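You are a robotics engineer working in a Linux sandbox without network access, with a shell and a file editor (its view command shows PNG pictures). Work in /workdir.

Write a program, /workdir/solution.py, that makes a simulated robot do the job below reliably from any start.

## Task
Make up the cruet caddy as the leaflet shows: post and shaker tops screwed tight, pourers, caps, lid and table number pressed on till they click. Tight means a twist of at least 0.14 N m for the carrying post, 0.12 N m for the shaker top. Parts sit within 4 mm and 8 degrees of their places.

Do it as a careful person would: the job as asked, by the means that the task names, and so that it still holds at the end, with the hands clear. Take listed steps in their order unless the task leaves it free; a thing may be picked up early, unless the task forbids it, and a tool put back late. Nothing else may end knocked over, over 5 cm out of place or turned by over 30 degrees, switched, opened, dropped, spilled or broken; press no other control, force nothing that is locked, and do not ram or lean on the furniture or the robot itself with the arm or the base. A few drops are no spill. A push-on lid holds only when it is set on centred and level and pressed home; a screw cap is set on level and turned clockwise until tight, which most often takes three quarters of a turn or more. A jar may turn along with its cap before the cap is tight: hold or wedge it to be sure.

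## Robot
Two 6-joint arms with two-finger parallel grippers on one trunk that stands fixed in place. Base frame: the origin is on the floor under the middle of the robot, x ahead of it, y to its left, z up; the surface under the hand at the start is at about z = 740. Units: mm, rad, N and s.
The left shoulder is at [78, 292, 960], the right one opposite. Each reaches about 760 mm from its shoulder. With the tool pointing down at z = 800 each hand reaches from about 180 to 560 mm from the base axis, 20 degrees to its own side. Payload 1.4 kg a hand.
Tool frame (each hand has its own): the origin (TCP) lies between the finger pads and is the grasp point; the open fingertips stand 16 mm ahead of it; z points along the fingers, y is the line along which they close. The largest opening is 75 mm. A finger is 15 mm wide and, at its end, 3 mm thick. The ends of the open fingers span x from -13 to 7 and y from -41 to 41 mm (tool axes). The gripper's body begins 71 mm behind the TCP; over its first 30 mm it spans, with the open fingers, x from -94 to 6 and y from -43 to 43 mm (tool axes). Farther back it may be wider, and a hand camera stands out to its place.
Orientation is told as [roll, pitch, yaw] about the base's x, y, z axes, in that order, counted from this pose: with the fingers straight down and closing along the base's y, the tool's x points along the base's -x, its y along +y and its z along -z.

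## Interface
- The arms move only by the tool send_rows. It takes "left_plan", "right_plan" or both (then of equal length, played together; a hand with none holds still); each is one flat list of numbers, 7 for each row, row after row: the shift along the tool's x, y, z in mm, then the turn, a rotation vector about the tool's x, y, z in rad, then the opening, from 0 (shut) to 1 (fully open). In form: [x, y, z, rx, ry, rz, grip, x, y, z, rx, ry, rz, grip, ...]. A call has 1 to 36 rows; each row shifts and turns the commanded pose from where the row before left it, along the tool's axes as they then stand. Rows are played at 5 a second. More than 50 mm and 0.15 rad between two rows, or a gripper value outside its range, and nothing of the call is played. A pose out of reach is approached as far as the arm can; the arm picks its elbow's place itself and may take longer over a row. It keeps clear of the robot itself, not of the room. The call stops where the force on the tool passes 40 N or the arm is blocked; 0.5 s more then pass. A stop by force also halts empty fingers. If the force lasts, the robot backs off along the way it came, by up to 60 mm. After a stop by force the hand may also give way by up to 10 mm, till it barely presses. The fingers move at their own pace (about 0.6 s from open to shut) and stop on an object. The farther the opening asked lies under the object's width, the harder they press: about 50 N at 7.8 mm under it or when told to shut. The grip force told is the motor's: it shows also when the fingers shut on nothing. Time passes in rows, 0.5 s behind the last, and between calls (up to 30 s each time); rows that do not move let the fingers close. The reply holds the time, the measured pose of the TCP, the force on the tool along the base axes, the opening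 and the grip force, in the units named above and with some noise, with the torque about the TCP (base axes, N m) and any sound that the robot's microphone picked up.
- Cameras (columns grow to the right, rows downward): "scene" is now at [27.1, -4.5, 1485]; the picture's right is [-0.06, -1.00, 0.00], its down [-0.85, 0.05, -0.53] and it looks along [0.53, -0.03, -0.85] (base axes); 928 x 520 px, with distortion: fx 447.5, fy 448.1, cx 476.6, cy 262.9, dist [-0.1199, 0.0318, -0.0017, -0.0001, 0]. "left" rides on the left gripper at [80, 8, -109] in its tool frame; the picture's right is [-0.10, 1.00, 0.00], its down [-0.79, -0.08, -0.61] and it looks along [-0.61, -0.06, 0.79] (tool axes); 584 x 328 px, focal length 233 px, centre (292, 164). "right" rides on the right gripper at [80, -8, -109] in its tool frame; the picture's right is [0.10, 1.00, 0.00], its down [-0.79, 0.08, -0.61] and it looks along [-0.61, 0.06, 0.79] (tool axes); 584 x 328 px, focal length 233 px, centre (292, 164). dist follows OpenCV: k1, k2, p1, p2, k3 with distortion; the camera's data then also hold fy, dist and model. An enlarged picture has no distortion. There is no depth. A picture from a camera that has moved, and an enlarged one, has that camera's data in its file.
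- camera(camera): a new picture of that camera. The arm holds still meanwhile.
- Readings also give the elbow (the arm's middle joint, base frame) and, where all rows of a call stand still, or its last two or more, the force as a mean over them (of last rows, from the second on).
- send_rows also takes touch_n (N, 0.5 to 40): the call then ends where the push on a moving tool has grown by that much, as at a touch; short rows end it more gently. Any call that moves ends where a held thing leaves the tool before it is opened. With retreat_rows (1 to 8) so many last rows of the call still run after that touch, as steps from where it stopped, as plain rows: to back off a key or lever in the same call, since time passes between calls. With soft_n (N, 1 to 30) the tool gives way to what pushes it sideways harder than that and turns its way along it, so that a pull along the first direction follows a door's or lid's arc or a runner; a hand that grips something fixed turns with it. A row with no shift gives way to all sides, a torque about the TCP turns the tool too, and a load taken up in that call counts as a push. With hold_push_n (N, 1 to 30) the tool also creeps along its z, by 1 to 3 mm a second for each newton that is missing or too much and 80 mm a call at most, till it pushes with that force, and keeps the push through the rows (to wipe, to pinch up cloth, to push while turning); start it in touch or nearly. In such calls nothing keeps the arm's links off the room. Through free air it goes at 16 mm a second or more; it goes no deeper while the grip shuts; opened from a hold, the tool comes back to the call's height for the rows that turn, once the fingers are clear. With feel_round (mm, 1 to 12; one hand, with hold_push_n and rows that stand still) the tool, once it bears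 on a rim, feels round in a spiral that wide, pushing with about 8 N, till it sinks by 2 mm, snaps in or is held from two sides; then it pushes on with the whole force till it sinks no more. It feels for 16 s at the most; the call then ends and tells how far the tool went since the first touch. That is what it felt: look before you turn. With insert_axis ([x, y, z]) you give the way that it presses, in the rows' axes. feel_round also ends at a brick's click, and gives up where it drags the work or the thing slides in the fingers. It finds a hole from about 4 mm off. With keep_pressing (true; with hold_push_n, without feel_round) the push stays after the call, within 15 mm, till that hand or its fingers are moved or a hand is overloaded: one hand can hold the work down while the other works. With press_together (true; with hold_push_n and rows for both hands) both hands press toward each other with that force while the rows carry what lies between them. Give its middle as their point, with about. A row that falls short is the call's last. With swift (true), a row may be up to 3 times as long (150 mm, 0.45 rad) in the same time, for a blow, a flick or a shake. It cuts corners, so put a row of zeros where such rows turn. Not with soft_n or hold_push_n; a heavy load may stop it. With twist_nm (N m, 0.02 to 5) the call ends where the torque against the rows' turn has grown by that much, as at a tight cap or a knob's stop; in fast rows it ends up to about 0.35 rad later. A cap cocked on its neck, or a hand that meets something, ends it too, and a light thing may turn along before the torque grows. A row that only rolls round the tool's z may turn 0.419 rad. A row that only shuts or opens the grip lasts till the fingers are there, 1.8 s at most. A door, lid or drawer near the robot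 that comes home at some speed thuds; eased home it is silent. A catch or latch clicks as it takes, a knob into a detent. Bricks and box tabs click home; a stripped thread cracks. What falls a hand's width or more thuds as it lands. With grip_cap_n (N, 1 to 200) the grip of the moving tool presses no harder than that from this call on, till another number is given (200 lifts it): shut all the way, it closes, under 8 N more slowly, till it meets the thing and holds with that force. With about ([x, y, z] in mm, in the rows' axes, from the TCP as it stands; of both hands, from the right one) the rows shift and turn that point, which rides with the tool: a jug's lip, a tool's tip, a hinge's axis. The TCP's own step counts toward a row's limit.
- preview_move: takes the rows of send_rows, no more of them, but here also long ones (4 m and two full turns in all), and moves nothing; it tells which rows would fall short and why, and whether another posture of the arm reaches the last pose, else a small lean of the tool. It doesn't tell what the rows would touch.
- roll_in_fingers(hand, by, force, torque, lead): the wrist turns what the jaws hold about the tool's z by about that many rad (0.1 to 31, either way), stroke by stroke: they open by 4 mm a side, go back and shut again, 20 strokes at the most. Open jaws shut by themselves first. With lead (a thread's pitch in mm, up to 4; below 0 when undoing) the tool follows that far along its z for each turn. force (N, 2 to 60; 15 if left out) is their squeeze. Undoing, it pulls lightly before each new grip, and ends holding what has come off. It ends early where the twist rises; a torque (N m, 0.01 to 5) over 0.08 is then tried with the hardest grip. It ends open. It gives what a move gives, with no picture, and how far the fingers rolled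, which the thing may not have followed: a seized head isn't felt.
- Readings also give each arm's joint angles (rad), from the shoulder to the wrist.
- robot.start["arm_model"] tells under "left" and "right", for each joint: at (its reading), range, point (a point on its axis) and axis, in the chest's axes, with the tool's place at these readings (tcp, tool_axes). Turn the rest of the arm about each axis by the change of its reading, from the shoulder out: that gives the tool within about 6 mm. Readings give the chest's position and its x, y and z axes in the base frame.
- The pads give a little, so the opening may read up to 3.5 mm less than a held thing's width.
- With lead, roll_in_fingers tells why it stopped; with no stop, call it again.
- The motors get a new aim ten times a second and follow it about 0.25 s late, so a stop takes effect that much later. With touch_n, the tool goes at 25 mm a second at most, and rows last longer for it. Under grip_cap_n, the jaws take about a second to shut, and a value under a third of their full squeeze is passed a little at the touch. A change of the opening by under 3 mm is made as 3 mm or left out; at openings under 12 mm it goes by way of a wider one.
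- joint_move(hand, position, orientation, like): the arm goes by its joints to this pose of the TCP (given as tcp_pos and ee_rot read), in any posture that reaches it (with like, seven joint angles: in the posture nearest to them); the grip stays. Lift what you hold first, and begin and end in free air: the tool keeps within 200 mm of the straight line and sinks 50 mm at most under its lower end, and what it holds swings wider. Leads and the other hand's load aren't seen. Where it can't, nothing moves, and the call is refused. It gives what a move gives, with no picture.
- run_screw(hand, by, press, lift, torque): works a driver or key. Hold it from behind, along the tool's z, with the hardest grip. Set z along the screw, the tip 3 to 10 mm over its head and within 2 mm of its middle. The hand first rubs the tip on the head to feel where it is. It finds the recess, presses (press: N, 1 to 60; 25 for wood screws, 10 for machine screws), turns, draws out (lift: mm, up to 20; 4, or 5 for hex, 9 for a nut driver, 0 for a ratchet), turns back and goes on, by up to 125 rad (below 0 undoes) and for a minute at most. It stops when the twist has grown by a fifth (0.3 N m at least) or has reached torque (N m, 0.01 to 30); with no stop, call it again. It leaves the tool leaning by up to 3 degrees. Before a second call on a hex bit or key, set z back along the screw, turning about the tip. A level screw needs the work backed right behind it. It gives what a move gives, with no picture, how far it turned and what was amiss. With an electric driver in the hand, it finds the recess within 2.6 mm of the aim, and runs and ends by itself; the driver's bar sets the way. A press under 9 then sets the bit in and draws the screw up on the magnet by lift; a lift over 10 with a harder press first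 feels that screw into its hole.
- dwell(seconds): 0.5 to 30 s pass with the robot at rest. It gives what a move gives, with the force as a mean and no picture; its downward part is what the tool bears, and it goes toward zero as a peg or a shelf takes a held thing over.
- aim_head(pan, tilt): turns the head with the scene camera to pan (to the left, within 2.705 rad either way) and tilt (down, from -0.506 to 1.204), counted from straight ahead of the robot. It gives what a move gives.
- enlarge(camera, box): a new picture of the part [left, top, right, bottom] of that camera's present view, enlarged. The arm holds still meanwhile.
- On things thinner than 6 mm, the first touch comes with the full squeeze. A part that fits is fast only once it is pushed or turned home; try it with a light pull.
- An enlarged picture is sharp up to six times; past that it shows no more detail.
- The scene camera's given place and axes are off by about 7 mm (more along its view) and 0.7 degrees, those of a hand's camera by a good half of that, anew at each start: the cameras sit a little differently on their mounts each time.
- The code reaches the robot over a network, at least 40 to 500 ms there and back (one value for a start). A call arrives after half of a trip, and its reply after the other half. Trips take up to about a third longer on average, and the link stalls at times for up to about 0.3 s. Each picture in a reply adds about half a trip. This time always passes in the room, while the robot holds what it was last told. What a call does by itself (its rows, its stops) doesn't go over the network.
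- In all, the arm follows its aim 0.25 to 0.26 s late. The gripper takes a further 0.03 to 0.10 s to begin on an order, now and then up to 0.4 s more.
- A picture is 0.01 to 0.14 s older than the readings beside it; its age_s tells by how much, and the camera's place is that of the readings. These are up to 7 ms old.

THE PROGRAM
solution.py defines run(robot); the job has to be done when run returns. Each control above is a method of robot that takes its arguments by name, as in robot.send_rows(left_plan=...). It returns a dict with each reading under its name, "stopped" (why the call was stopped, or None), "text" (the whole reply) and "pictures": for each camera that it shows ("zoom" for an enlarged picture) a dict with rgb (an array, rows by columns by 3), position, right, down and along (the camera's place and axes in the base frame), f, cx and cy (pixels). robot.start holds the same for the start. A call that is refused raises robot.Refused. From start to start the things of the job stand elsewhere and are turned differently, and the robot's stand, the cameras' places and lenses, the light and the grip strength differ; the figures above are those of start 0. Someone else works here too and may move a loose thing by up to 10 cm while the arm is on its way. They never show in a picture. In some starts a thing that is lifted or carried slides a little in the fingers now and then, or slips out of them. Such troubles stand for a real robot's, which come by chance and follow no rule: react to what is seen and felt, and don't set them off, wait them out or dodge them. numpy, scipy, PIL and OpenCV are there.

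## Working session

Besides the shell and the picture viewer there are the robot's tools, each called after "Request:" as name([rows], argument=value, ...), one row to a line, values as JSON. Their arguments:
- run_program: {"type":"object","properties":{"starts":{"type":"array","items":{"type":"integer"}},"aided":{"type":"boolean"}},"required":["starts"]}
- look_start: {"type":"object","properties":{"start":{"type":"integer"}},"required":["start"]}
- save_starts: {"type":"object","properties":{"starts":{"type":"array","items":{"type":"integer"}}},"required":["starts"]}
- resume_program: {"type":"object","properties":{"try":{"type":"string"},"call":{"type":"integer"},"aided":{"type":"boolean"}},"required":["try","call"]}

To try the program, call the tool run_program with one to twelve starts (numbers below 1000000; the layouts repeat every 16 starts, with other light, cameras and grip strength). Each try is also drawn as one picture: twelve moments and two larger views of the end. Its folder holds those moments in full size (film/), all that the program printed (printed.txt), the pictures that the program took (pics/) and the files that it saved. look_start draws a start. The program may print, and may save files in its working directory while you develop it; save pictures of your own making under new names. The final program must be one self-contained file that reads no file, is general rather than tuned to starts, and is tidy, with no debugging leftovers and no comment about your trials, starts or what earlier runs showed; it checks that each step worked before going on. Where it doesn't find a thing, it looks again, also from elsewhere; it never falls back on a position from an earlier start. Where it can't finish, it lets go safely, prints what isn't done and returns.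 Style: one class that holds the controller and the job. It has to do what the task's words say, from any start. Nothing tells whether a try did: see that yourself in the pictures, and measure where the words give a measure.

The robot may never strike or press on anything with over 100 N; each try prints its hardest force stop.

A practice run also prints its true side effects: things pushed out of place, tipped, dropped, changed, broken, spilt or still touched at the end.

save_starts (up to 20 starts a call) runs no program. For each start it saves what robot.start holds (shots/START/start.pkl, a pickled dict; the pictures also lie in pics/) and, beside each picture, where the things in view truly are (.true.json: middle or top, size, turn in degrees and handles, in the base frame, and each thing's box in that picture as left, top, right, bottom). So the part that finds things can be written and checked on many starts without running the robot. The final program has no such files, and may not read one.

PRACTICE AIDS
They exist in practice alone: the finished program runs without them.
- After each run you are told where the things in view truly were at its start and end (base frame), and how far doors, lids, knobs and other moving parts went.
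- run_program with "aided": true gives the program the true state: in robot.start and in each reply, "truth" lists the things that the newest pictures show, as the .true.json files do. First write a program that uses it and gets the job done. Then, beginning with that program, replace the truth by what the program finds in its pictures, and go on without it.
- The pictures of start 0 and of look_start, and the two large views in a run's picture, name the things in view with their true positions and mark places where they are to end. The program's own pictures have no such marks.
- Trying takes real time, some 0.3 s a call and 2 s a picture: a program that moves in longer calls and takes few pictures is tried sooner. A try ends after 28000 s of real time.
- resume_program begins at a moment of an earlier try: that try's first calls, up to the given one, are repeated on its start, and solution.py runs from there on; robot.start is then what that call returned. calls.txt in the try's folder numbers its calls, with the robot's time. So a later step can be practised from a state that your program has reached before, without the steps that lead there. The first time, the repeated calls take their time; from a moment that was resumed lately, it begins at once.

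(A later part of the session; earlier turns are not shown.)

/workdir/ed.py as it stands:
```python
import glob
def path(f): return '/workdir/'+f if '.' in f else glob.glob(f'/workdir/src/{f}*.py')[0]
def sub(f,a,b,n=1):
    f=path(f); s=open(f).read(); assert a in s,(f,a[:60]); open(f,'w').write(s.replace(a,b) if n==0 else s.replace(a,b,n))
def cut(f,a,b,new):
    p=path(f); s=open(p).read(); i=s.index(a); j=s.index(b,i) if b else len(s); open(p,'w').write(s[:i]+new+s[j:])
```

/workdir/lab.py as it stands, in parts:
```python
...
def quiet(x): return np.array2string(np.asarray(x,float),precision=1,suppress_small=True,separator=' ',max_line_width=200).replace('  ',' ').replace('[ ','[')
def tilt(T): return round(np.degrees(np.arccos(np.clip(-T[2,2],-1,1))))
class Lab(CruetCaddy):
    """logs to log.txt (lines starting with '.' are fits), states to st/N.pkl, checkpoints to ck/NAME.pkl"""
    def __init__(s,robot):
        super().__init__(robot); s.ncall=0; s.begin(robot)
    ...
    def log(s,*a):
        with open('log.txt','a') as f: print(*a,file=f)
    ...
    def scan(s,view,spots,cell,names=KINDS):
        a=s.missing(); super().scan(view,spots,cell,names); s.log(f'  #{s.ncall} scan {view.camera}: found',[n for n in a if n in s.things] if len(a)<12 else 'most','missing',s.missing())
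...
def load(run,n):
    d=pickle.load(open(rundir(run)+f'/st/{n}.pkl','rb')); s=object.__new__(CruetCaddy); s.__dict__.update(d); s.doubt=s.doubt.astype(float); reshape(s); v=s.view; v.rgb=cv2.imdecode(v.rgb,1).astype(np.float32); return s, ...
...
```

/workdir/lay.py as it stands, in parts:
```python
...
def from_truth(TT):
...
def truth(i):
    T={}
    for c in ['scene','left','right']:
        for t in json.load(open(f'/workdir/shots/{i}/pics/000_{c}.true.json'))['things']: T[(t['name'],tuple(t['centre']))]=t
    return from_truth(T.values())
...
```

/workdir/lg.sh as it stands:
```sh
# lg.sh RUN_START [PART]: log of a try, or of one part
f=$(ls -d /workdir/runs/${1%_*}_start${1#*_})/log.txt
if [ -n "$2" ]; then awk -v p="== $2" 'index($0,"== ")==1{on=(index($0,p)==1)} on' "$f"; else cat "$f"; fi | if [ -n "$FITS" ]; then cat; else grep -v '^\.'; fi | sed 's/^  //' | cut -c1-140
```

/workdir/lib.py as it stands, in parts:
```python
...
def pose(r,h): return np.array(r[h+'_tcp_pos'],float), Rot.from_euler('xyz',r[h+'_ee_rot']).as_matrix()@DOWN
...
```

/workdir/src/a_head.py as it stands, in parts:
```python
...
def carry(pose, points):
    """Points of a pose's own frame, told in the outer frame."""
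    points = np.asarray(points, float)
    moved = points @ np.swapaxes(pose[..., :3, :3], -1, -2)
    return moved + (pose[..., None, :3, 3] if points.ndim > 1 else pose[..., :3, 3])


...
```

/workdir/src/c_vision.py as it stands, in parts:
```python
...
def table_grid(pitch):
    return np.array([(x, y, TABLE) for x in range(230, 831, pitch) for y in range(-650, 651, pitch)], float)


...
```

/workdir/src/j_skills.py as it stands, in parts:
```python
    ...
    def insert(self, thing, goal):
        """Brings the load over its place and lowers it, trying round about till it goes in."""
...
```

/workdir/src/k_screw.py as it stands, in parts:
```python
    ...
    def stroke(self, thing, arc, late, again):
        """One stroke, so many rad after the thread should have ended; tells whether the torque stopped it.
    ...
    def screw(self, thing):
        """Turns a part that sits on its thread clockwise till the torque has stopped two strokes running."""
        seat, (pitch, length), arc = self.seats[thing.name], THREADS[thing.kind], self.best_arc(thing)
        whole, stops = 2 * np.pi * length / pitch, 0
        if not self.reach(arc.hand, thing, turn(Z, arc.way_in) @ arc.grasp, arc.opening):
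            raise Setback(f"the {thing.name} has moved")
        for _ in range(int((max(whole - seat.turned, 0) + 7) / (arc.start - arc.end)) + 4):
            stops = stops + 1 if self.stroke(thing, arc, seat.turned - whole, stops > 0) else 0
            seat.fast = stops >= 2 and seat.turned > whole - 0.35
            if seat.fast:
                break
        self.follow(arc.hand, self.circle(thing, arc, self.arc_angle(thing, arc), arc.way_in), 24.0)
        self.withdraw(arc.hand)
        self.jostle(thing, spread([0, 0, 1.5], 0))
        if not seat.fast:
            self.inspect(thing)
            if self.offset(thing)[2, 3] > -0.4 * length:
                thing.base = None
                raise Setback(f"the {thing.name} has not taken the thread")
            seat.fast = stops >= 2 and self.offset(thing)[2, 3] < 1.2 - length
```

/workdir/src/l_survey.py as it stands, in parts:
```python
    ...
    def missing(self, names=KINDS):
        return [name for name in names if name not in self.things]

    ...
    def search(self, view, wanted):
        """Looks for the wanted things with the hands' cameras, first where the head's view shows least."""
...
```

```bash
cd /workdir && cat > tmp/e67.py <<'E'
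from ed import sub, cut
sub('src/k_screw.py','''clockwise till the torque has stopped two strokes running."""''','''clockwise till the torque keeps stopping it at the thread's end."""''')
sub('src/k_screw.py','''        whole, stops = 2 * np.pi * length / pitch, 0
''','''        whole, stopped, stops = 2 * np.pi * length / pitch, False, []
''')
sub('src/k_screw.py','''            stops = stops + 1 if self.stroke(thing, arc, seat.turned - whole, stops > 0) else 0
            seat.fast = stops >= 2 and seat.turned > whole - 0.35
            if seat.fast:
''','''            stopped = self.stroke(thing, arc, seat.turned - whole, stopped)
            if stopped:
                stops.append(seat.turned - whole)
            stuck = stopped and len(stops) > 1 and stops[-1] - stops[-2] < 0.7
            seat.fast = sum(late > -0.35 for late in stops) > 2 or (stuck and stops[-2] > -0.35 and stops[-1] > 0)
            if seat.fast:
''')
sub('src/k_screw.py','''seat.fast = stops >= 2 and self.offset''','''seat.fast = stuck and self.offset''')
E
python3 -c "import sys; sys.path.insert(0,'/workdir'); exec(open('tmp/e67.py').read())"; tail -26 src/k_screw.py; cat src/c_vision.py
```

```text
        return stopped

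    def screw(self, thing):
        """Turns a part that sits on its thread clockwise till the torque keeps stopping it at the thread's end."""
        seat, (pitch, length), arc = self.seats[thing.name], THREADS[thing.kind], self.best_arc(thing)
        whole, stopped, stops = 2 * np.pi * length / pitch, False, []
        if not self.reach(arc.hand, thing, turn(Z, arc.way_in) @ arc.grasp, arc.opening):
            raise Setback(f"the {thing.name} has moved")
        for _ in range(int((max(whole - seat.turned, 0) + 7) / (arc.start - arc.end)) + 4):
            stopped = self.stroke(thing, arc, seat.turned - whole, stopped)
            if stopped:
                stops.append(seat.turned - whole)
            stuck = stopped and len(stops) > 1 and stops[-1] - stops[-2] < 0.7
            seat.fast = sum(late > -0.35 for late in stops) > 2 or (stuck and stops[-2] > -0.35 and stops[-1] > 0)
            if seat.fast:
                break
        self.follow(arc.hand, self.circle(thing, arc, self.arc_angle(thing, arc), arc.way_in), 24.0)
        self.withdraw(arc.hand)
        self.jostle(thing, spread([0, 0, 1.5], 0))
        if not seat.fast:
            self.inspect(thing)
            if self.offset(thing)[2, 3] > -0.4 * length:
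                thing.base = None
                raise Setback(f"the {thing.name} has not taken the thread")
            seat.fast = stuck and self.offset(thing)[2, 3] < 1.2 - length

# ---------------------------------------------------------------------------------------------
# Seeing: the outline of a known shape is laid over a picture and moved till it meets the edges.
# ---------------------------------------------------------------------------------------------
def camera_pose(picture):
    pose = shift(picture["position"])
    pose[:3, :3] = Rotation.from_matrix(np.transpose([picture[axis] for axis in ("right", "down", "along")])).as_matrix()
    return pose


def plain_view(camera, picture):
    """A picture's lens and its place as given; the pose is the place as far as it is known."""
    rgb = picture["rgb"].astype(np.float32)
    return Record(camera=camera, rgb=rgb, size=np.array(rgb.shape[1::-1]), f=picture["f"], levels={},
                  centre=np.array([picture["cx"], picture["cy"]]), bulge=np.array(picture.get("dist", (0, 0)))[:2],
                  given=camera_pose(picture), pose=camera_pose(picture),
                  faint=2.0 + 0.6 * np.median(np.abs(rgb[2:] - rgb[:-2]).mean(-1)))


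def raw_pixels(view, points):
    """Where points lie in a camera's whole view, with its distortion, or else on its border."""
    flat = np.clip((project(view, points)[0] - view.centre) / view.f, -1.5, 1.5)
    squares = np.sum(flat ** 2, -1, keepdims=True)
    return np.clip(flat * (1 + view.bulge[0] * squares + view.bulge[1] * squares ** 2) * view.f + view.centre, 0, view.size)


def box_round(view, points, most):
    """The part of a camera's whole view that shows the points, enlarged so many times at most."""
    pixels = raw_pixels(view, points)
    size = view.size * np.clip(np.max((np.ptp(pixels, axis=0) + 8) / view.size), 1 / most, 1)
    low = np.clip((pixels.min(0) + pixels.max(0) - size) / 2, 0, view.size - size)
    return np.r_[low, np.minimum(low + size, view.size)].tolist()


def lens_matrix(view):
    """Maps a direction in the base frame to its pixel, counted as OpenCV does."""
    return np.array([[view.f, 0, view.centre[0] - 0.5], [0, view.f, view.centre[1] - 0.5], Z]) @ view.given[:3, :3].T


def pieced(tiles, whole, points, zoom):
    """One view of the points, made of enlarged tiles of a camera's whole view."""
    pixels = project(whole, points)[0] * zoom
    size = np.ptp(pixels, axis=0).astype(int)
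    view = changed(whole, f=whole.f * zoom, centre=whole.centre * zoom - pixels.min(0), size=size, levels={},
                   faint=np.median([tile.faint for tile in tiles]))
    view.rgb, weights = np.zeros((size[1], size[0], 3), np.float32), np.full(size[::-1], 1e-6, np.float32)
    for tile in tiles:
        weight = np.outer(*[np.minimum(np.arange(count), np.arange(count)[::-1]) + 0.01 for count in tile.size[::-1]])
        warp = lens_matrix(view) @ np.linalg.inv(lens_matrix(tile))
        for total, layer in (view.rgb, tile.rgb * weight[..., None]), (weights, weight):
            total += cv2.warpPerspective(layer.astype(np.float32), warp, tuple(size.tolist()))
    view.rgb /= weights[..., None]
    return view


def project(view, points):
    """Pixels and depths of points in a view, whose pose has the axes right, down and along."""
    local = carry(inverse(view.pose), points)
    depth = np.maximum(local[..., 2], 1.0)
    return local[..., :2] / depth[..., None] * view.f + view.centre, depth


def in_frame(view, pixels, border=3):
    return np.all((pixels >= border) & (pixels < view.size - 1 - border), -1)


def on_level(view, pixels, height):
    """Where the rays through these pixels meet a level plane."""
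    flat = (np.asarray(pixels, float) - view.centre) / view.f
    rays = np.concatenate([flat, np.ones(flat.shape[:-1] + (1,))], -1) @ view.pose[:3, :3].T
    length = (height - view.pose[2, 3]) / np.minimum(rays[..., 2:], -1e-3)
    return view.pose[:3, 3] + rays * length


def outline(shape, eye, pitch):
    """Points on a shape's creases and limbs as seen from eye, and their directions."""
    points, tangents = [], []
    for x, y, z, radius in shape.rings:
        angle = np.linspace(0, 2 * np.pi, max(8, int(2 * np.pi * radius / pitch)), endpoint=False)
        radial = np.stack([np.cos(angle), np.sin(angle), 0 * angle], -1)
        points.append([x, y, z] + radius * radial)
        tangents.append(np.cross(Z, radial))
    lines = list(shape.lines)
    for r0, z0, r1, z1 in shape.cones[shape.cones[:, 3] > shape.cones[:, 1]]:
        cosine = (r0 + (r1 - r0) / (z1 - z0) * (eye[2] - z0)) / max(np.hypot(*eye[:2]), 1e-6)
        if abs(cosine) < 1:
            for angle in heading(eye) + np.arccos(cosine) * np.array([-1, 1]):
                radial = np.array([np.cos(angle), np.sin(angle), 0])
                lines.append((r0 * radial + z0 * Z, r1 * radial + z1 * Z))
    for start, end, one, other in shape.fillets:
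        facing = np.array([one, other]) @ (eye - start) > FILLET
        outward = unit(one + other) if facing.all() else unit(np.cross(end - start, eye - start))
        lines += [np.array([start, end]) + FILLET * outward * np.sign(outward @ (one + other))] * int(facing.any())
    for start, end in lines:
        count = max(1, int(np.linalg.norm(end - start) / pitch))
        points.append(start + np.outer((np.arange(count) + 0.5) / count, end - start))
        tangents.append(np.tile(unit(end - start), (count, 1)))
    return np.concatenate(points), np.concatenate(tangents)


def hidden_by(thing, points, eye, grow=0.0):
    """Which points the thing, made larger by grow, hides from the eye."""
    if hasattr(thing, "balls"):
        ways, offsets = unit(eye - points), thing.balls[:, :3] - points[:, None]
        along = np.clip(np.einsum("pbi,pi->pb", offsets, ways), 0, np.linalg.norm(eye - points, axis=1)[:, None])
        return np.any(np.linalg.norm(offsets - along[..., None] * ways[:, None], axis=-1) < thing.balls[:, 3] + grow, 1)
    to_local = inverse(thing.pose)
    start = carry(to_local, points)
    way = unit(carry(to_local, eye) - start)
    hidden = np.zeros(len(points), bool)
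    along = np.sum((thing.shape.middle - start) * way, -1)
    miss = np.linalg.norm(start + way * np.maximum(along, 0)[:, None] - thing.shape.middle, axis=-1)
    near = miss < thing.shape.radius + grow
    if not near.any():
        return hidden
    start, way, hit = start[near], way[near], np.zeros(near.sum(), bool)
    with np.errstate(divide="ignore", invalid="ignore"):
        for planes in thing.shape.hulls:
            rate = way @ planes[:, :3].T
            depth = -(start @ planes[:, :3].T + planes[:, 3] + 0.3 - grow) / rate
            enter = np.where(rate < 0, depth, 0).max(-1)
            leave = np.where(rate >= 0, depth, 1e9).min(-1)
            hit |= leave > np.maximum(enter, 0)
        if len(thing.shape.cones):
            r0, z0, r1, z1 = thing.shape.cones.T
            (x, y, z), (dx, dy, dz) = start.T[..., None], way.T[..., None]
            slope = (r1 - r0) / np.where(z1 == z0, 1, z1 - z0)
            radius = r0 + slope * (z - z0) + np.sign(z1 - z0) * (grow - 0.2)
            a = dx ** 2 + dy ** 2 - (slope * dz) ** 2
            b = x * dx + y * dy - radius * slope * dz
            root = np.sqrt(b ** 2 - a * (x ** 2 + y ** 2 - radius ** 2))
            for t in ((-b - root) / a, (-b + root) / a):
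                hit |= ((t > 0.7) & ((z + t * dz - z0) * (z + t * dz - z1) < 0)).any(-1)
            t = (z0 - z) / dz
            radius = np.hypot(x + t * dx, y + t * dy)
            hit |= ((z1 == z0) & (t > 0.7) & ((radius - r0) * (radius - r1) < 0)).any(-1)
    hidden[near] = hit
    return hidden


def in_sight(view, points, blockers):
    pixels, depth = project(view, points)
    seen = in_frame(view, pixels) & (depth > 20)
    for thing in blockers:
        if seen.any():
            seen[seen] = ~hidden_by(thing, points[seen], view.pose[:3, 3], 1.5)
    return seen


def contour(view, thing, blockers=(), spacing=4.0):
    """The visible outline of a thing: points in its own frame, their pixels and pixel normals."""
    eye = view.pose[:3, 3]
    distance = np.linalg.norm(carry(thing.pose, thing.shape.middle) - eye)
    pitch = max(spacing * distance / view.f, thing.shape.radius / 40)
    local, tangents = outline(thing.shape, carry(inverse(thing.pose), eye), pitch)
    points = carry(thing.pose, local)
    seen = in_sight(view, points, [other for other in blockers if other.name != thing.name])
    seen[seen] = ~hidden_by(thing, points[seen], eye)
    pixels = project(view, points[seen])[0]
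    along = unit(project(view, carry(thing.pose, (local + 0.1 * tangents)[seen]))[0] - pixels)
    return local[seen], pixels, along[:, ::-1] * [1, -1]


def edges_across(view, pixels, normals, reach):
    """Offsets and strengths (0 to 1) of the clearest edges along each normal."""
    offsets = np.arange(-reach - 3, reach + 3.1, 0.5)
    profile = 0
    for side in (-2.4, -1.2, 0, 1.2, 2.4):
        line = pixels + side * normals[:, ::-1] * [1, -1]
        grid = (line[:, None] + offsets[:, None] * normals[:, None] - 0.5).astype(np.float32)
        profile = profile + cv2.remap(view.rgb, grid, None, cv2.INTER_LINEAR, borderMode=cv2.BORDER_REPLICATE) / 5
    slope = np.linalg.norm(2 * gaussian_filter1d(profile, 1.6, axis=1, order=1), axis=-1)[:, 5:-5]
    left, middle, right = slope[:, :-2], slope[:, 1:-1], slope[:, 2:]
    peaks = np.where((middle > left) & (middle >= right), middle, 0)
    place = offsets[6:-6] + 0.25 * (right - left) / np.maximum(2 * middle - left - right, 1e-6)
    best = np.argsort(-peaks, axis=1)[:, :5]
    strength = np.take_along_axis(peaks, best, 1) ** 2
    return np.take_along_axis(place, best, 1), strength / (strength + view.faint ** 2)


def pixel_slopes(view, thing, points, directions):
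    """How far the points' pixels move along the directions, for each part of a step of the thing."""
    pixels, depth = project(view, points)
    sideways = np.sum(directions * (pixels - view.centre), -1, keepdims=True) / view.f
    across = np.hstack([directions, -sideways]) @ view.pose[:3, :3].T * (view.f / depth)[:, None]
    return np.hstack([across, np.cross(points - thing.pose[:3, 3], across)])


def fit(view, thing, blockers, guess, reach):
    """Moves a thing from a guessed pose, within its spread, till its outline meets the edges.

    The copy that comes back tells how much of the outline was in sight (seen) and found (support),
    how unlikely the move is (surprise), and the picture's information and pull at that pose.
    """
    moved = changed(thing, pose=guess, support=0.0, surprise=0.0)
    for span in (reach, max(reach / 2, 3), 3):
        local, pixels, normals = contour(view, moved, blockers)
        moved.seen = len(local)
        if moved.seen < 8:
            return changed(moved, support=0.0)
        offsets, strengths = edges_across(view, pixels, normals, np.ceil(span))
        targets = offsets + np.sum(pixels * normals, -1)[:, None]
        for width in np.geomspace(span * 0.7, max(span * 0.25, 0.9), 4):
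            points = carry(moved.pose, local)
            pixels, depth = project(view, points)
            misses = targets - np.sum(pixels * normals, -1)[:, None]
            votes = strengths * np.exp(-0.5 * (misses / width) ** 2)
            total = votes.sum(-1)
            miss = np.sum(votes * misses, -1) / (total + 1e-9)
            weight = total / (total + 0.3) / (width ** 2 + (0.4 * view.f / depth) ** 2)
            slopes = pixel_slopes(view, moved, points, normals)
            moved.information = slopes.T @ (slopes * weight[:, None])
            wish = slopes.T @ (weight * miss) + moved.information @ step_between(thing.pose, moved.pose)
            moved.pull = np.linalg.solve(np.eye(6) + moved.information @ thing.spread, wish)
            moved.pose = nudged(thing.pose, thing.spread @ moved.pull)
    slack = np.hypot(1.0, 0.2 * view.f / depth)[:, None]
    moved.support = float((strengths * np.exp(-0.5 * (misses / slack) ** 2)).max(-1).mean())
    moved.surprise = float(moved.pull @ thing.spread @ moved.pull)
    return moved


def shape_doubt(view, thing):
    """How far off a fit may be because the shape is not exact: mostly along the line of sight."""
    middle = shift(carry(thing.pose, thing.shape.middle))
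    ray, radius = middle[:3, 3] - view.pose[:3, 3], thing.shape.radius
    doubt = spread(0.15, 0.15 / radius / DEG)
    doubt[:3, :3] += np.outer(ray, ray) * (0.15 / radius + (1.8 / radius) ** 2) ** 2
    return lever(middle, thing.pose) @ doubt @ lever(middle, thing.pose).T


def shrunk(view, factor):
    """The view at a smaller size, with maps of how clear an edge is for eight directions of its normal."""
    if factor not in view.levels:
        small = view.rgb if factor == 1 else cv2.resize(view.rgb, None, fx=1 / factor, fy=1 / factor, interpolation=cv2.INTER_AREA)
        xx, xy, yy = products = np.zeros((3, *small.shape[:2]), np.float32)
        for channel in range(3):
            smooth = cv2.GaussianBlur(small[..., channel], (0, 0), 0.9)
            gx, gy = (cv2.Sobel(smooth, -1, *way, scale=1 / 8) for way in ((1, 0), (0, 1)))
            for total, (one, other) in zip(products, ((gx, gx), (gx, gy), (gy, gy))):
                total += cv2.GaussianBlur(one * other, (0, 0), 0.8)
        maps = (np.maximum(((xx - yy) * cosine + 2 * xy * sine) / (xx + yy + float(view.faint) ** 2), 0)
                for cosine, sine in turn(Z, np.arange(8) * np.pi / 4)[:, :2, 0].tolist())
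        view.levels[factor] = changed(
            view, rgb=small, f=view.f / factor, centre=view.centre / factor, size=np.array(small.shape[1::-1]),
            edges=[(255 * cv2.GaussianBlur(aligned ** 2, (0, 0), 0.8)).round().astype(np.uint8) for aligned in maps])
    return view.levels[factor]


def mean_over(maps, layers, pixels, reach):
    """Mean of the maps' values at the pixels, for each shift of them up to reach."""
    total = np.zeros((2 * reach + 1, 2 * reach + 1), np.float32)
    for layer, (u, v) in zip(layers, pixels.astype(int)):
        top, left = max(v - reach, 0), max(u - reach, 0)
        part = maps[layer][top:max(v + reach + 1, 0), left:max(u + reach + 1, 0)]
        row, column = top - v + reach, left - u + reach
        total[row:row + part.shape[0], column:column + part.shape[1]] += part
    return total / max(len(pixels), 1)


def edge_scores(view, pixels, normals, reach):
    return mean_over(view.edges, np.round(heading(normals) * 8 / np.pi).astype(int) % 8, pixels, reach) / 255


def guesses(view, thing, blockers):
    """Likely poses of a thing within its spread, and how many pixels off they may still be."""
    local, pixels, normals = contour(view, thing, blockers)
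    if len(local) < 8:
        return [], 0
    points = carry(thing.pose, local)
    slopes = pixel_slopes(view, thing, points, normals)
    if np.mean(np.sum(slopes @ thing.spread * slopes, -1)) < 1.5 ** 2:
        return [thing.pose], 5
    sliding = pixel_slopes(view, thing, np.tile(points.mean(0), (2, 1)), np.eye(2))
    firmness = np.linalg.inv(sliding @ thing.spread @ sliding.T + 0.01 * np.eye(2))
    gain = thing.spread @ sliding.T @ firmness
    sizes, ways = np.linalg.eigh(thing.spread - gain @ sliding @ thing.spread)
    ways = ways * np.sqrt(np.maximum(sizes, 0))
    _, sizes, mixes = np.linalg.svd(slopes @ ways / np.sqrt(len(local)), full_matrices=False)
    factor = int(np.clip(min(max(sizes[0] / 3, view.f / project(view, points[0])[1] / 1.5), pixels.std(0).max() / 9), 1, 4))
    small = shrunk(view, factor)
    reach = int(min(3.5 / np.sqrt(np.linalg.eigvalsh(firmness)[0]) / factor + 2, 150))
    shifts = factor * np.stack(np.meshgrid(*[np.arange(-reach, reach + 1)] * 2), -1)
    counts = np.minimum(np.round(1.1 * sizes[:3] / factor), (6, 2, 1)).astype(int)
    found = []
    for amounts in product(*[np.linspace(-2.5, 2.5, 2 * count + 1) if count else [0] for count in counts]):
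        if np.dot(amounts, amounts) < 9:
            pose = nudged(thing.pose, ways @ mixes[:3].T @ amounts)
            _, pixels, normals = contour(small, changed(thing, pose=pose), blockers, 3.0)
            score = edge_scores(small, pixels, normals, reach)
            score -= 0.006 * (np.sum(shifts @ firmness * shifts, -1) + np.dot(amounts, amounts))
            peaks = np.where(score == maximum_filter(score, 7), score, -1).ravel()
            found += [(peaks[i], nudged(pose, gain @ shifts.reshape(-1, 2)[i])) for i in np.argsort(-peaks)[:3]]
    found.sort(key=lambda candidate: -candidate[0])
    return [pose for score, pose in found[:4] if score > 0.7 * found[0][0]], 3 + 3 * factor


def find(view, thing, blockers):
    """The best fit of a thing in a view, or None where it is out of sight."""
    poses, reach = guesses(view, thing, blockers)
    fits = [fit(view, thing, blockers, pose, reach) for pose in poses]
    return max(fits, key=lambda found: found.support - 0.004 * found.surprise, default=None)


def resting(kind, way=STANDING):
    """How a thing rests on the table, with its middle over the origin."""
    if way == STANDING:
        return shift((TABLE + 4 * (kind in ("menu", "post"))) * Z) @ turn(X, -0.49 * (kind == "leaflet"))
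    pose = turn(Y, way * np.pi / 2) @ shift(-SHAPES[kind].middle)
    return shift((TABLE - carry(pose, SHAPES[kind].rim)[:, 2].min()) * Z) @ pose


def end_for_end(shape):
    return shift(shape.middle) @ turn(X, np.pi) @ shift(-shape.middle)


def sunflower(count, inner, outer):
    """Points spread evenly over a level ring."""
    turns = np.arange(count)
    radii = np.sqrt(np.linspace(inner ** 2, outer ** 2, count))
    return radii[:, None] * np.stack([np.cos(2.4 * turns), np.sin(2.4 * turns), 0 * turns], -1)


def tones(rgb):
    """Brightness, redness and blueness, as logarithms."""
    return np.log(rgb + 6.0) @ np.array([[1 / 3, 1, 0], [1 / 3, -1, -1], [1 / 3, 0, 1]])


def tones_at(view, points, blockers):
    u, v = project(view, points[in_sight(view, points, blockers)])[0].astype(int).T
    return tones(np.mean([view.rgb[v + down, u + right] for down in (-1, 0) for right in (-1, 0)], axis=0))


def table_tone(view, spot, radius, blockers):
    """The table's tone round a spot, or None where too little of the table shows there."""
    seen = tones_at(view, sunflower(120, radius, radius + 110) + [*spot[:2], TABLE], blockers)
    seen = seen[np.abs(seen[:, 1:] - view.table[1:]).max(1) < 0.045]
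    return np.median(seen, axis=0) if len(seen) > 15 else None


def ground_round(view, thing, blockers):
    """How much of the ground round a thing, or before the leaflet, is bare table, and how bright its darker side is."""
    if thing.kind == "leaflet":
        middles = carry(thing.pose, np.outer(np.linspace(-190, 190, 8), X)) - 14 * unit(thing.pose[:3, 1] * [1, 1, 0])
    else:
        middles = carry(thing.pose, thing.shape.middle) + SPINS[::4, :3, 0] * (thing.shape.radius + 10)
    patches = [tones_at(view, [*middle[:2], TABLE] + sunflower(16, 0, 9), [*blockers, thing]) for middle in middles]
    misses = np.array([np.median(patch, axis=0) - view.table for patch in patches if len(patch) > 5]).reshape(-1, 3)
    misses[:, 2] -= SHADE_TINT * np.minimum(misses[:, 0], 0)
    bare = np.all(np.abs(misses) < (0.9, 0.04, 0.04), 1)
    return (bare.mean(), view.table[0] + np.quantile(misses[bare, 0], 0.25)) if bare.any() else (float(not len(bare)), np.inf)


def colour_miss(view, thing, blockers, darker):
    """How far a thing's colour, taken against the table or a deep shadow beside it, is from its own; 1 is usual."""
    others = [other for other in blockers if other.name != thing.name]
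    seen = tones_at(view, carry(thing.pose, thing.shape.spots), others)
    table = table_tone(view, thing.pose[:3, 3], thing.shape.radius, [*others, thing])
    if table is None or len(seen) < 4:
        return np.inf
    usual, tolerance = COLOURS[thing.shape.colour]
    miss = np.median(seen, axis=0) - table - usual
    miss[0] += np.clip(-miss[0], 0, max(table[0] - darker - 0.25, 0))
    return np.abs(miss / tolerance).max()


def likeness(view, found, blockers):
    """How well a fit stands for a thing on the table: by its edges, its colour and what is round it."""
    shown = found.seen / len(contour(changed(view, centre=view.centre + 5000, size=view.size + 10000), found)[0])
    on_block = carry(found.pose, found.shape.rim)[:, 2].min() > TABLE + BLOCK_TOP / 2
    bare, darker = (0.6, np.inf) if on_block else ground_round(view, found, blockers)
    colour = np.clip(colour_miss(view, found, blockers, darker) - 0.8, 0, 5)
    colour *= 0.03 if found.kind in ("pourer", "leaflet") else 0.15
    return found.support - 0.003 * found.surprise - 0.3 * max(0.7 - shown, 0) - colour - 0.5 * max(0.7 - bare, 0)


def table_grid(pitch):
    return np.array([(x, y, TABLE) for x in range(230, 831, pitch) for y in range(-650, 651, pitch)], float)


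def unexplained(view, factor, known):
    """The edge maps and tones of a view at a smaller size, without what the known things account for."""
    small = shrunk(view, factor)
    free = np.ones(small.rgb.shape[:2], np.uint8)
    for thing in known:
        for part in thing.shape.skin:
            pixels, depth = project(small, carry(thing.pose, part))
            if depth.min() > 20:
                hull = cv2.convexHull(pixels.round().astype(np.int32))
                cv2.fillConvexPoly(free, hull, 0)
                cv2.polylines(free, [hull], True, 0, 2)
    return changed(small, edges=[edges * free for edges in small.edges], free=free)


def candidates(view, thing, spots, cell, blockers):
    """Places round the spots where a resting thing, turned any way, meets edges and its colour; the best first."""
    round_about = is_turned(thing) and abs(thing.pose[2, 2]) > 0.99
    spins = NO_SPIN if round_about else SPINS if thing.kind != "leaflet" else turn(Z, np.arange(-120, -59, 5) * DEG)
    usual, tolerance = COLOURS[thing.shape.colour]
    levels, found = {}, []
    for spot in spots:
        table = table_tone(view, spot, 0, blockers)
        if table is None or thing.kind == "leaflet" and spot[0] < 600:
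            continue
        scale = view.f / np.linalg.norm(spot - view.pose[:3, 3])
        factor = int(2 ** np.clip(np.round(np.log2(scale * thing.shape.radius / 20)), 0, 3))
        if factor not in levels:
            levels[factor] = unexplained(view, factor, [other for other in blockers if hasattr(other, "shape")
                                                        and (other.name != "block" or spot[2] == TABLE)])
        small, reach = levels[factor], int(0.6 * cell * scale / factor) + 1
        anchor, span = project(small, spot)[0], reach + 3 * thing.shape.radius * scale / factor
        low, high = (np.clip(anchor + way * span, 0, small.size).astype(int) for way in (-1, 1))
        crop = np.s_[low[1]:high[1], low[0]:high[0]]
        tint = small.free[crop] / (1 + np.sum(((tones(small.rgb[crop]) - table - usual) / tolerance) ** 4, -1) / 3)
        for spin in spins:
            pose = shift(spot - TABLE * Z) @ spin @ thing.pose
            _, pixels, normals = contour(small, changed(thing, pose=pose), (), 2.5)
            score, count = edge_scores(small, pixels, normals, reach), len(pixels)
            if score.max() < 0.03 and spin[0, 0] == 1:
                break
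            pixels = project(small, carry(pose, thing.shape.spots[::2]))[0] - low
            score *= (0.4 + mean_over([tint], np.zeros(len(pixels), int), pixels, reach)) * min(count / 20, 1)
            peaks = np.where(score == maximum_filter(score, 9), score, 0)
            for index in np.argpartition(-peaks.ravel(), 2)[:1 + round_about]:
                offset = np.array(np.unravel_index(index, score.shape)[::-1]) - reach
                found.append((peaks.flat[index], shift(on_level(small, anchor + offset, spot[2]) - spot) @ pose))
    chosen = []
    for _, pose in sorted(found, key=lambda candidate: -candidate[0])[:200]:
        if len(chosen) < 8 and all(way_length(pose, other) > 12 + 28 * (not round_about) for other in chosen):
            chosen.append(pose)
    return chosen
```

```bash
cd /workdir && cat tmp/reg.py; grep -n SHADE_TINT src/*.py; cat src/l_survey.py
```

```text
from lab import *
import re as RE
out=open(sys.argv[1],'w'); seen=set(); part=int(sys.argv[2]); todo=[]
for d in sorted(glob.glob('/workdir/runs/0*_start*/st'))[::-1]:
    run=d.split('/')[-2]; i=int(run.split('start')[1]); L=open(d+'/../log.txt').read()
    m=RE.search(r'#(\d+) scan scene: found most',L)
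    if not m or i in seen or not os.path.exists(f'{d}/{m[1]}.pkl') or int(m[1])>30: continue
    seen.add(i); todo.append((run.replace('start',''),int(m[1]),i))
for run,n,i in todo[:18][part::2]:
    s,v=load(run,n); T=truth(i%16); T.update({k:t for k,t in from_truth(s.truth or []).items() if ' ' not in k or k not in T}); t0=time.time()
    s.scan(v,table_grid(100),100); bad=[]
    for name,t in s.things.items():
        C=[np.linalg.norm((carry(x.pose,x.shape.middle)-carry(t.pose,t.shape.middle))[:2]) for x in T.values() if x.kind==t.kind]
        if C and min(C)>25: bad.append(f'{name}@{quiet(t.pose[:2,3])}')
    print(run,'missing',s.missing(),'WRONG'*bool(bad),bad,file=out,flush=True)
src/b_table.py:48:SHADE_TINT = 0.07
src/c_vision.py:347:    misses[:, 2] -= SHADE_TINT * np.minimum(misses[:, 0], 0)
    # ---- Searching ----------------------------------------------------------------------------

    def missing(self, names=KINDS):
        return [name for name in names if name not in self.things]

    def forget(self, thing):
        for part in self.stack_on(thing):
            del self.things[part.name]

    def has_room(self, thing):
        """Whether a thing could be there, or would stand in another."""
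        balls = shape_balls(thing.shape)
        others = [other for other in self.things.values() if other.name != thing.name and other.hand is None]
        return gap_to(others, carry(thing.pose, balls[:, :3])[None], balls[:, 3])[0] > -min(thing.shape.radius / 3, 8)

    def detect(self, view, name, spots, cell):
        """Looks for a thing on the table round the spots, and notes it if it is found."""
        kind, blockers, best = KINDS[name], self.blockers(view), Record(worth=0.5 if name.startswith("pourer") else 0.58)
        size = 3 + SHAPES[kind].radius / 20
        noise = spread([size, size, 0.1], [0.05, 0.05, 6])
        ways = RESTS.get(kind, ())[-1:] or (STANDING,)
        if len(SHAPES[kind].cones) and name in self.handled:
            ways = (STANDING, LYING, INVERTED)[:2 + (SHAPES[kind].height < 35)]
        for way in ways:
            model = Record(name=name, kind=kind, shape=SHAPES[kind], pose=resting(kind, way))
            for pose in candidates(view, model, spots, cell, blockers):
                found = self.sight(view, self.put(name, pose, noise))
                del self.things[name]
                if found and found.seen >= 20 and self.has_room(found):
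                    found.worth, found.start = likeness(view, found, blockers), pose
                    best = found if found.worth > best.worth else best
        if hasattr(best, "start"):
            self.put(name, best.start, noise).lead = 0.0 if len(ways) > 1 or kind == "cap" else np.inf
            self.accept(view, best)

    def scan(self, view, spots, cell, names=KINDS):
        """Looks in a view for all that is missing; the post is in its stand at first, the menu in its holder."""
        seen = tones_at(view, (spots[:, None] + sunflower(12, 0, cell / 2)).reshape(-1, 3), self.blockers(view))
        if len(seen) < 12:
            return
        view.table = np.median(seen, axis=0)
        for name in self.missing(names):
            partner, place = PARTNERS.get(name, (None, None))
            if partner in self.things and not self.handled & {name, partner}:
                thing = self.put(name, self.things[partner].pose @ shift(place), spread([0.8, 0.8, 0.3], 0.7), partner)
                if name == "holder":
                    thing.base, self.things[partner].base = None, name
                self.locate(view, thing, (0,))
            elif not partner or self.handled & {name, partner}:
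                self.detect(view, name, spots, cell)

    def scan_table(self, names=KINDS):
        view = self.overview(3, 340)
        self.scan(view, table_grid(100), 100, names)
        return view

    def scan_block(self, view, names):
        """Looks for parts that may have come to lie on the block."""
        for name in self.missing(names):
            if name in self.handled and "block" in self.things and hasattr(view, "table"):
                spots = np.array(list(product((-90, -30, 30, 90), (-55, 0, 55), (BLOCK_TOP,))))
                self.detect(view, name, carry(self.things["block"].pose, spots), 60)

    def look_anew(self, hand, thing):
        """Looks from near by how a loose part rests, whatever was thought of it; tells whether it is found."""
        if thing.name not in SEATS or thing.hand or thing.base:
            return False
        view, doubt = self.close_up(hand, [thing], 55), self.doubt.copy()
        self.handled.add(thing.name)
        del self.things[thing.name]
        self.scan(view, carry(thing.pose, [thing.shape.middle]) * [1, 1, 0] + TABLE * Z, 70, [thing.name])
        self.scan_block(view, [thing.name])
        found, self.things[thing.name] = self.things.get(thing.name), thing
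        if found:
            vars(thing).update(vars(found))
        else:
            self.doubt = doubt
        return bool(found)

    def search(self, view, wanted):
        """Looks for the wanted things with the hands' cameras, first where the head's view shows least."""
        heights = [SHAPES[KINDS[name]].height + BLOCK_TOP * (name in self.handled) for name in self.missing()]
        self.floor = TABLE + min(max(heights, default=0), 150)
        self.scan_block(view, wanted)
        things, points = list(self.things.values()), table_grid(25)
        reach = np.min([np.linalg.norm((points - arm_base(side))[:, :2], axis=1) for side in SIDES.values()], 0)
        points = points[(reach < 740) & (gap_to(things, points[:, None] + 8 * Z, 0.0) > 3)
                        & (np.abs(points[:, 1] - np.mean(self.span)) < np.ptp(self.span) / 2 + 120)
                        & in_sight(view, points, [thing for thing in things if thing.name == "leaflet"])]
        needs = np.where(in_sight(view, points + 8 * Z, self.blockers(view)), 0.1, 1.0)
        neighbours = np.linalg.norm(points[:, None] - points, axis=-1) < 110
        for _ in range(24):
            if not self.missing(wanted):
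                break
            near = np.flatnonzero(neighbours[(neighbours @ needs).argmax()])
            seen = near[self.go_to_see(points[near] + 8 * Z, needs[near], (110, 330))]
            needs[near] *= 0.6
            if len(seen):
                self.see_landmarks(self.picture(self.hand), ("block", "stand", "menu", "napkins", "oil", "vinegar"))
                view = self.picture(self.hand, np.concatenate([points[seen] - 20 * X, points[seen] + 60 * Z]), 3.0)
                self.scan(view, np.unique(np.round(points[seen] / 50), axis=0) * [50, 50, 0] + TABLE * Z, 55)
                self.scan_block(view, wanted)
                needs[seen] *= 0.1

    def survey(self):
        """Clears the head's view, finds the things and gets to know the arms."""
        for hand, side in SIDES.items():
            self.follow(hand, swing(side, self.tool(hand), parked_tool(side)), 40.0)
        self.call("aim_head", pan=0.0, tilt=0.92)
        self.cameras["scene"] = self.picture("scene")
        view = self.scan_table()
        if self.missing():
            view = self.scan_table()
        across = [thing.pose[1, 3] for thing in self.things.values()] or [0.0]
        self.span = min(across), max(across)
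        self.search(view, ["block"])
        if "block" in self.things:
            for hand in SIDES:
                self.calibrate(hand)
            self.search(view, KINDS)
        self.floor = TABLE

    def take_stock(self, wanted):
        """With the hands parked, checks where the loose things are, and looks for any that are gone."""
        for hand in SIDES:
            self.park(hand)
        view, gone = self.overview(2, 90), {}
        for thing in list(self.things.values()):
            if thing.name not in self.things or thing.hand or thing.name in SEATS and self.is_seated(thing.name):
                continue
            if thing.name not in wanted and self.is_unmoved(view, thing):
                continue
            sizes = (1, 4, 12, 40) if thing.name == "block" else (1, 4, 12)
            if self.locate(self.close_up("scene", [thing], 40), thing, sizes) is False:
                gone.update({part.name: part for part in self.stack_on(thing)})
                self.forget(thing)
                thing.base = None
        if gone or self.missing(wanted):
            view = self.scan_table([name for name in KINDS if name not in gone or not gone[name].base])
            for name, thing in gone.items():
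                if thing.base in self.things and name not in self.things:
                    self.put(name, self.things[thing.base].pose @ inverse(gone[thing.base].pose) @ thing.pose,
                             spread(1, 1), thing.base)
                elif name not in self.things and name not in wanted:
                    self.put(name, thing.pose, spread([5, 5, 0.1], [0.05, 0.05, 5]))
            self.search(view, wanted)
            self.floor = TABLE
```

```bash
cd /workdir && cat > tmp/e68.py <<'E'
from ed import sub, cut
sub('src/c_vision.py','''    misses[:, 2] -= SHADE_TINT * np.minimum(misses[:, 0], 0)
''','''    misses[:, 2] -= np.clip(misses[:, 2], SHADE_TINT * np.minimum(misses[:, 0], 0), 0)
''')
E
python3 -c "import sys; sys.path.insert(0,'/workdir'); exec(open('tmp/e68.py').read())"
cat > tmp/reg1.py <<'E'
from lab import *
import re as RE
for run in sys.argv[1:]:
    d=glob.glob('/workdir/runs/%s_start%s'%tuple(run.split('_')))[0]; L=open(d+'/log.txt').read(); i=int(run.split('_')[1])
    n=int(RE.search(r'#(\d+) scan scene: found most',L)[1])
    s,v=load(run,n); T=truth(i%16); T.update({k:t for k,t in from_truth(s.truth or []).items() if ' ' not in k or k not in T}); t0=time.time()
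    s.scan(v,table_grid(100),100); bad=[]
    for name,t in s.things.items():
        C=[np.linalg.norm((carry(x.pose,x.shape.middle)-carry(t.pose,t.shape.middle))[:2]) for x in T.values() if x.kind==t.kind]
        if C and min(C)>25: bad.append(f'{name}@{quiet(t.pose[:2,3])}')
    print(run,'missing',s.missing(),'WRONG'*bool(bad),bad,flush=True)
E
(./py tmp/reg1.py 052_82 064_111 > tmp/r1.txt 2>&1 &  ./py tmp/reg1.py 051_73 064_103 > tmp/r2.txt 2>&1; wait); cat tmp/r1.txt tmp/r2.txt | grep -v '^ *[#.]'
```

```text
052_82 missing ['cap 2']  []
064_111 missing ['pourer 2']  []
051_73 missing ['salt'] WRONG ['oil@[542.4 625.5]', 'vinegar@[559.4 433.9]', 'pot@[344.9 590. ]', 'top 2@[469.9 475.1]']
064_103 missing ['top 2', 'cap 2']  []
```

```bash
cd /workdir && for r in 064_103 064_111 051_73; do ./lg.sh $r | grep -m6 -n "scan"; done; cat src/m_job.py src/z_run.py; cat tmp/mm.sh
```

```text
1:#13 scan scene: found most missing ['top 2', 'cap 2']
2:#22 scan scene: found [] missing ['top 2', 'cap 2']
5:#68 scan right: found [] missing ['top 2', 'cap 2']
6:#73 scan left: found [] missing ['top 2', 'cap 2']
8:#77 scan left: found ['top 2'] missing ['cap 2']
10:#82 scan right: found [] missing ['cap 2']
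1:#13 scan scene: found most missing ['pourer 1', 'pourer 2']
2:#22 scan scene: found [] missing ['pourer 1', 'pourer 2']
5:#68 scan left: found [] missing ['pourer 1', 'pourer 2']
7:#72 scan left: found [] missing ['pourer 1', 'pourer 2']
8:#76 scan left: found ['pourer 1'] missing ['pourer 2']
9:#81 scan right: found [] missing ['pourer 2']
1:#13 scan scene: found most missing ['salt']
2:#22 scan scene: found [] missing ['salt']
5:#51 scan left: found [] missing ['salt']
6:#54 scan left: found [] missing ['salt']
7:#57 scan left: found [] missing ['salt']
8:#61 scan right: found [] missing ['salt']
    # ---- The job ------------------------------------------------------------------------------

    def bring(self, name, plan):
        """Moves a part as the plan says, step by step, till it is in its place or the plan is content."""
        for count in range(12):
            if count == 0 or name not in self.things or not self.things[name].hand:
                self.take_stock([name])
            if name not in self.things and name in self.handled and self.seats[name].base in self.things:
                return self.inspect(self.put_on_seat(name))
            if name not in self.things:
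                raise Setback(f"the {name} is not to be found")
            thing, move = self.things[name], plan(name)
            if move is None:
                return
            if move.cost > 200:
                raise Setback(f"no hand can bring the {name} to its place")
            if move.to == "shove":
                self.shove(thing, move)
            elif not thing.hand:
                self.take(thing, move)
            elif move.to == "hand":
                self.hand_over(thing, move)
            elif move.to == "table":
                self.put_down(thing, move.goal)
            else:
                return self.set_in_place(thing, move.goal)
        raise Setback(f"the {name} did not get to its place")

    def unload(self, thing):
        """Sets the load down on a free spot, or else where it came from."""
        move = self.best_stopover(thing, self.holds(thing, self.things), self.things)
        self.put_down(thing, move.goal if move.cost < np.inf else thing.rest)

    def recover(self, keep_load=False):
        """Takes the push off, lets go of what needn't be held and parks both hands."""
        self.floor = TABLE
        for hand, arm in [*self.arms.items()] * 3:
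            try:
                if arm.held or not self.is_parked(hand):
                    self.ease(hand)
                    if arm.held and not keep_load:
                        self.unload(arm.held)
                    if not arm.held and arm.opening < arm.width:
                        self.set_opening(hand, arm.width + 11)
                    self.park(hand)
            except (Setback, self.robot.Refused) as setback:
                print(setback)

    def is_fast(self, name):
        return self.seats[name].fast or KINDS[name] not in {**THREADS, **PRESSES}

    def supports(self, name):
        """The parts under one, from the block up."""
        base = self.seats[name].base
        return [*self.supports(base), base] if base in SEATS else []

    def recheck(self, name):
        """Looks with the head whether a part is still in its place, and more closely if it seems not."""
        if self.is_seated(name):
            thing = self.things[name]
            if self.locate(self.close_up("scene", [thing], 15), thing, (0, 3)) is False or not self.sits(thing):
                self.attempt(self.inspect, thing)

    def advance(self, name, count):
        """Brings a part to its place, or screws or presses it if it is there, and looks at it."""
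        self.task, self.target = name, None
        if not self.is_seated(name):
            self.bring(name, self.next_move)
        elif not self.is_fast(name) and KINDS[name] in THREADS:
            self.screw(self.things[name])
        elif not self.is_fast(name):
            self.press_home(self.things[name], gripped=count % 3 == 0)
        self.inspect(self.things[name])

    def mount(self, name):
        """Does all for one part, trying again in another way after a setback; a part under it may be mounted anew."""
        self.shunned, hand, keep_load = [], self.hand, False
        for count in range(10):
            for support in self.supports(name):
                if not self.is_seated(support):
                    self.recover()
                    if not self.mount(support):
                        return False
            try:
                if count in (3, 7) and not any(arm.held for arm in self.arms.values()):
                    self.take_stock(["block"])
                    self.calibrate(hand)
                self.advance(name, count)
                if self.is_fast(name):
                    self.seats[name].done = True
                    return True
            except (Setback, self.robot.Refused) as setback:
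                print(f"{name}: {setback}")
                hand, keep_load = self.hand, not keep_load
                if self.target is not None:
                    self.shunned.append(self.target)
                self.recover(keep_load or RESTS.get(KINDS[name]) == ())
                for support in self.supports(name):
                    self.recheck(support)
                if self.is_seated(name) and all(map(self.is_seated, self.supports(name))):
                    self.attempt(self.inspect, self.things[name])
        self.recover()
        return self.is_seated(name)

    def attempt(self, step, *arguments):
        """Takes a step and tells whether it worked; if not, it says why and recovers."""
        try:
            step(*arguments)
            return True
        except (Setback, self.robot.Refused) as setback:
            print(setback)
            self.recover()
            return False

    def clear_corners(self):
        """Moves the empty block, and parts that the filled caddy would shut in, so that the hands get at everything."""
        block = self.things["block"]
        slide = self.best_drag(block) if len(self.stack_on(block)) == 1 else None
        if slide is not None:
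            self.attempt(self.drag, block, slide)
        for name in self.seats:
            for _ in range(3):
                if name not in self.things or not self.early_move(name) or self.attempt(self.bring, name, self.early_move):
                    break

    def work_through(self):
        """Takes the leaflet's steps in their order, as far as each part gets to its place."""
        for step in STEPS:
            for name in self.arrange([name for name in step if not self.seats[name].done]):
                if not self.mount(name):
                    return

    def review(self):
        """Looks whether all that was done still holds."""
        self.attempt(self.take_stock, ["block"])
        for name, seat in self.seats.items():
            self.recheck(name)
            seat.done = seat.done and self.is_seated(name)
            self.recover()

    def make_up(self):
        for _ in range(3):
            if self.attempt(self.survey):
                break
        undone = list(self.seats)
        for _ in range(2):
            if undone and "block" in self.things:
                self.clear_corners()
                self.work_through()
                self.recover()
                self.review()
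                undone = [name for name, seat in self.seats.items() if not seat.done]
        print("Not done: " + ", ".join(undone) if undone else "The caddy is made up.")
def run(robot):
    CruetCaddy(robot).make_up()
cd /workdir; sed -i "s#mock_start0'#mock_start0'#" tmp/m.py
run(){ for i in "$@"; do mkdir -p tmp/mk$i; sed "s#tmp/mock_start0#tmp/mk$i#g" tmp/m.py > tmp/mk$i/m.py; ./py tmp/mk$i/m.py $i 2>&1 | uniq | tail -3 | cut -c1-200 > tmp/mk$i/out; done; }
A=(); B=(); k=0; for i in "$@"; do if ((k%2)); then B+=($i); else A+=($i); fi; k=$((k+1)); done
run "${A[@]}" & run "${B[@]}"; wait
for i in "$@"; do cat tmp/mk$i/out | grep -v 'made up'; grep -h 'arc ' tmp/mk$i/log$i.txt | awk '{printf "%s %s/%s; ", $3,$4,$6}'; grep -c 'stop \[.*from' tmp/mk$i/log$i.txt; grep -h RECOVER tmp/mk$i/log$i.txt | grep -v None | cut -d' ' -f5- | uniq | head -3; done
```

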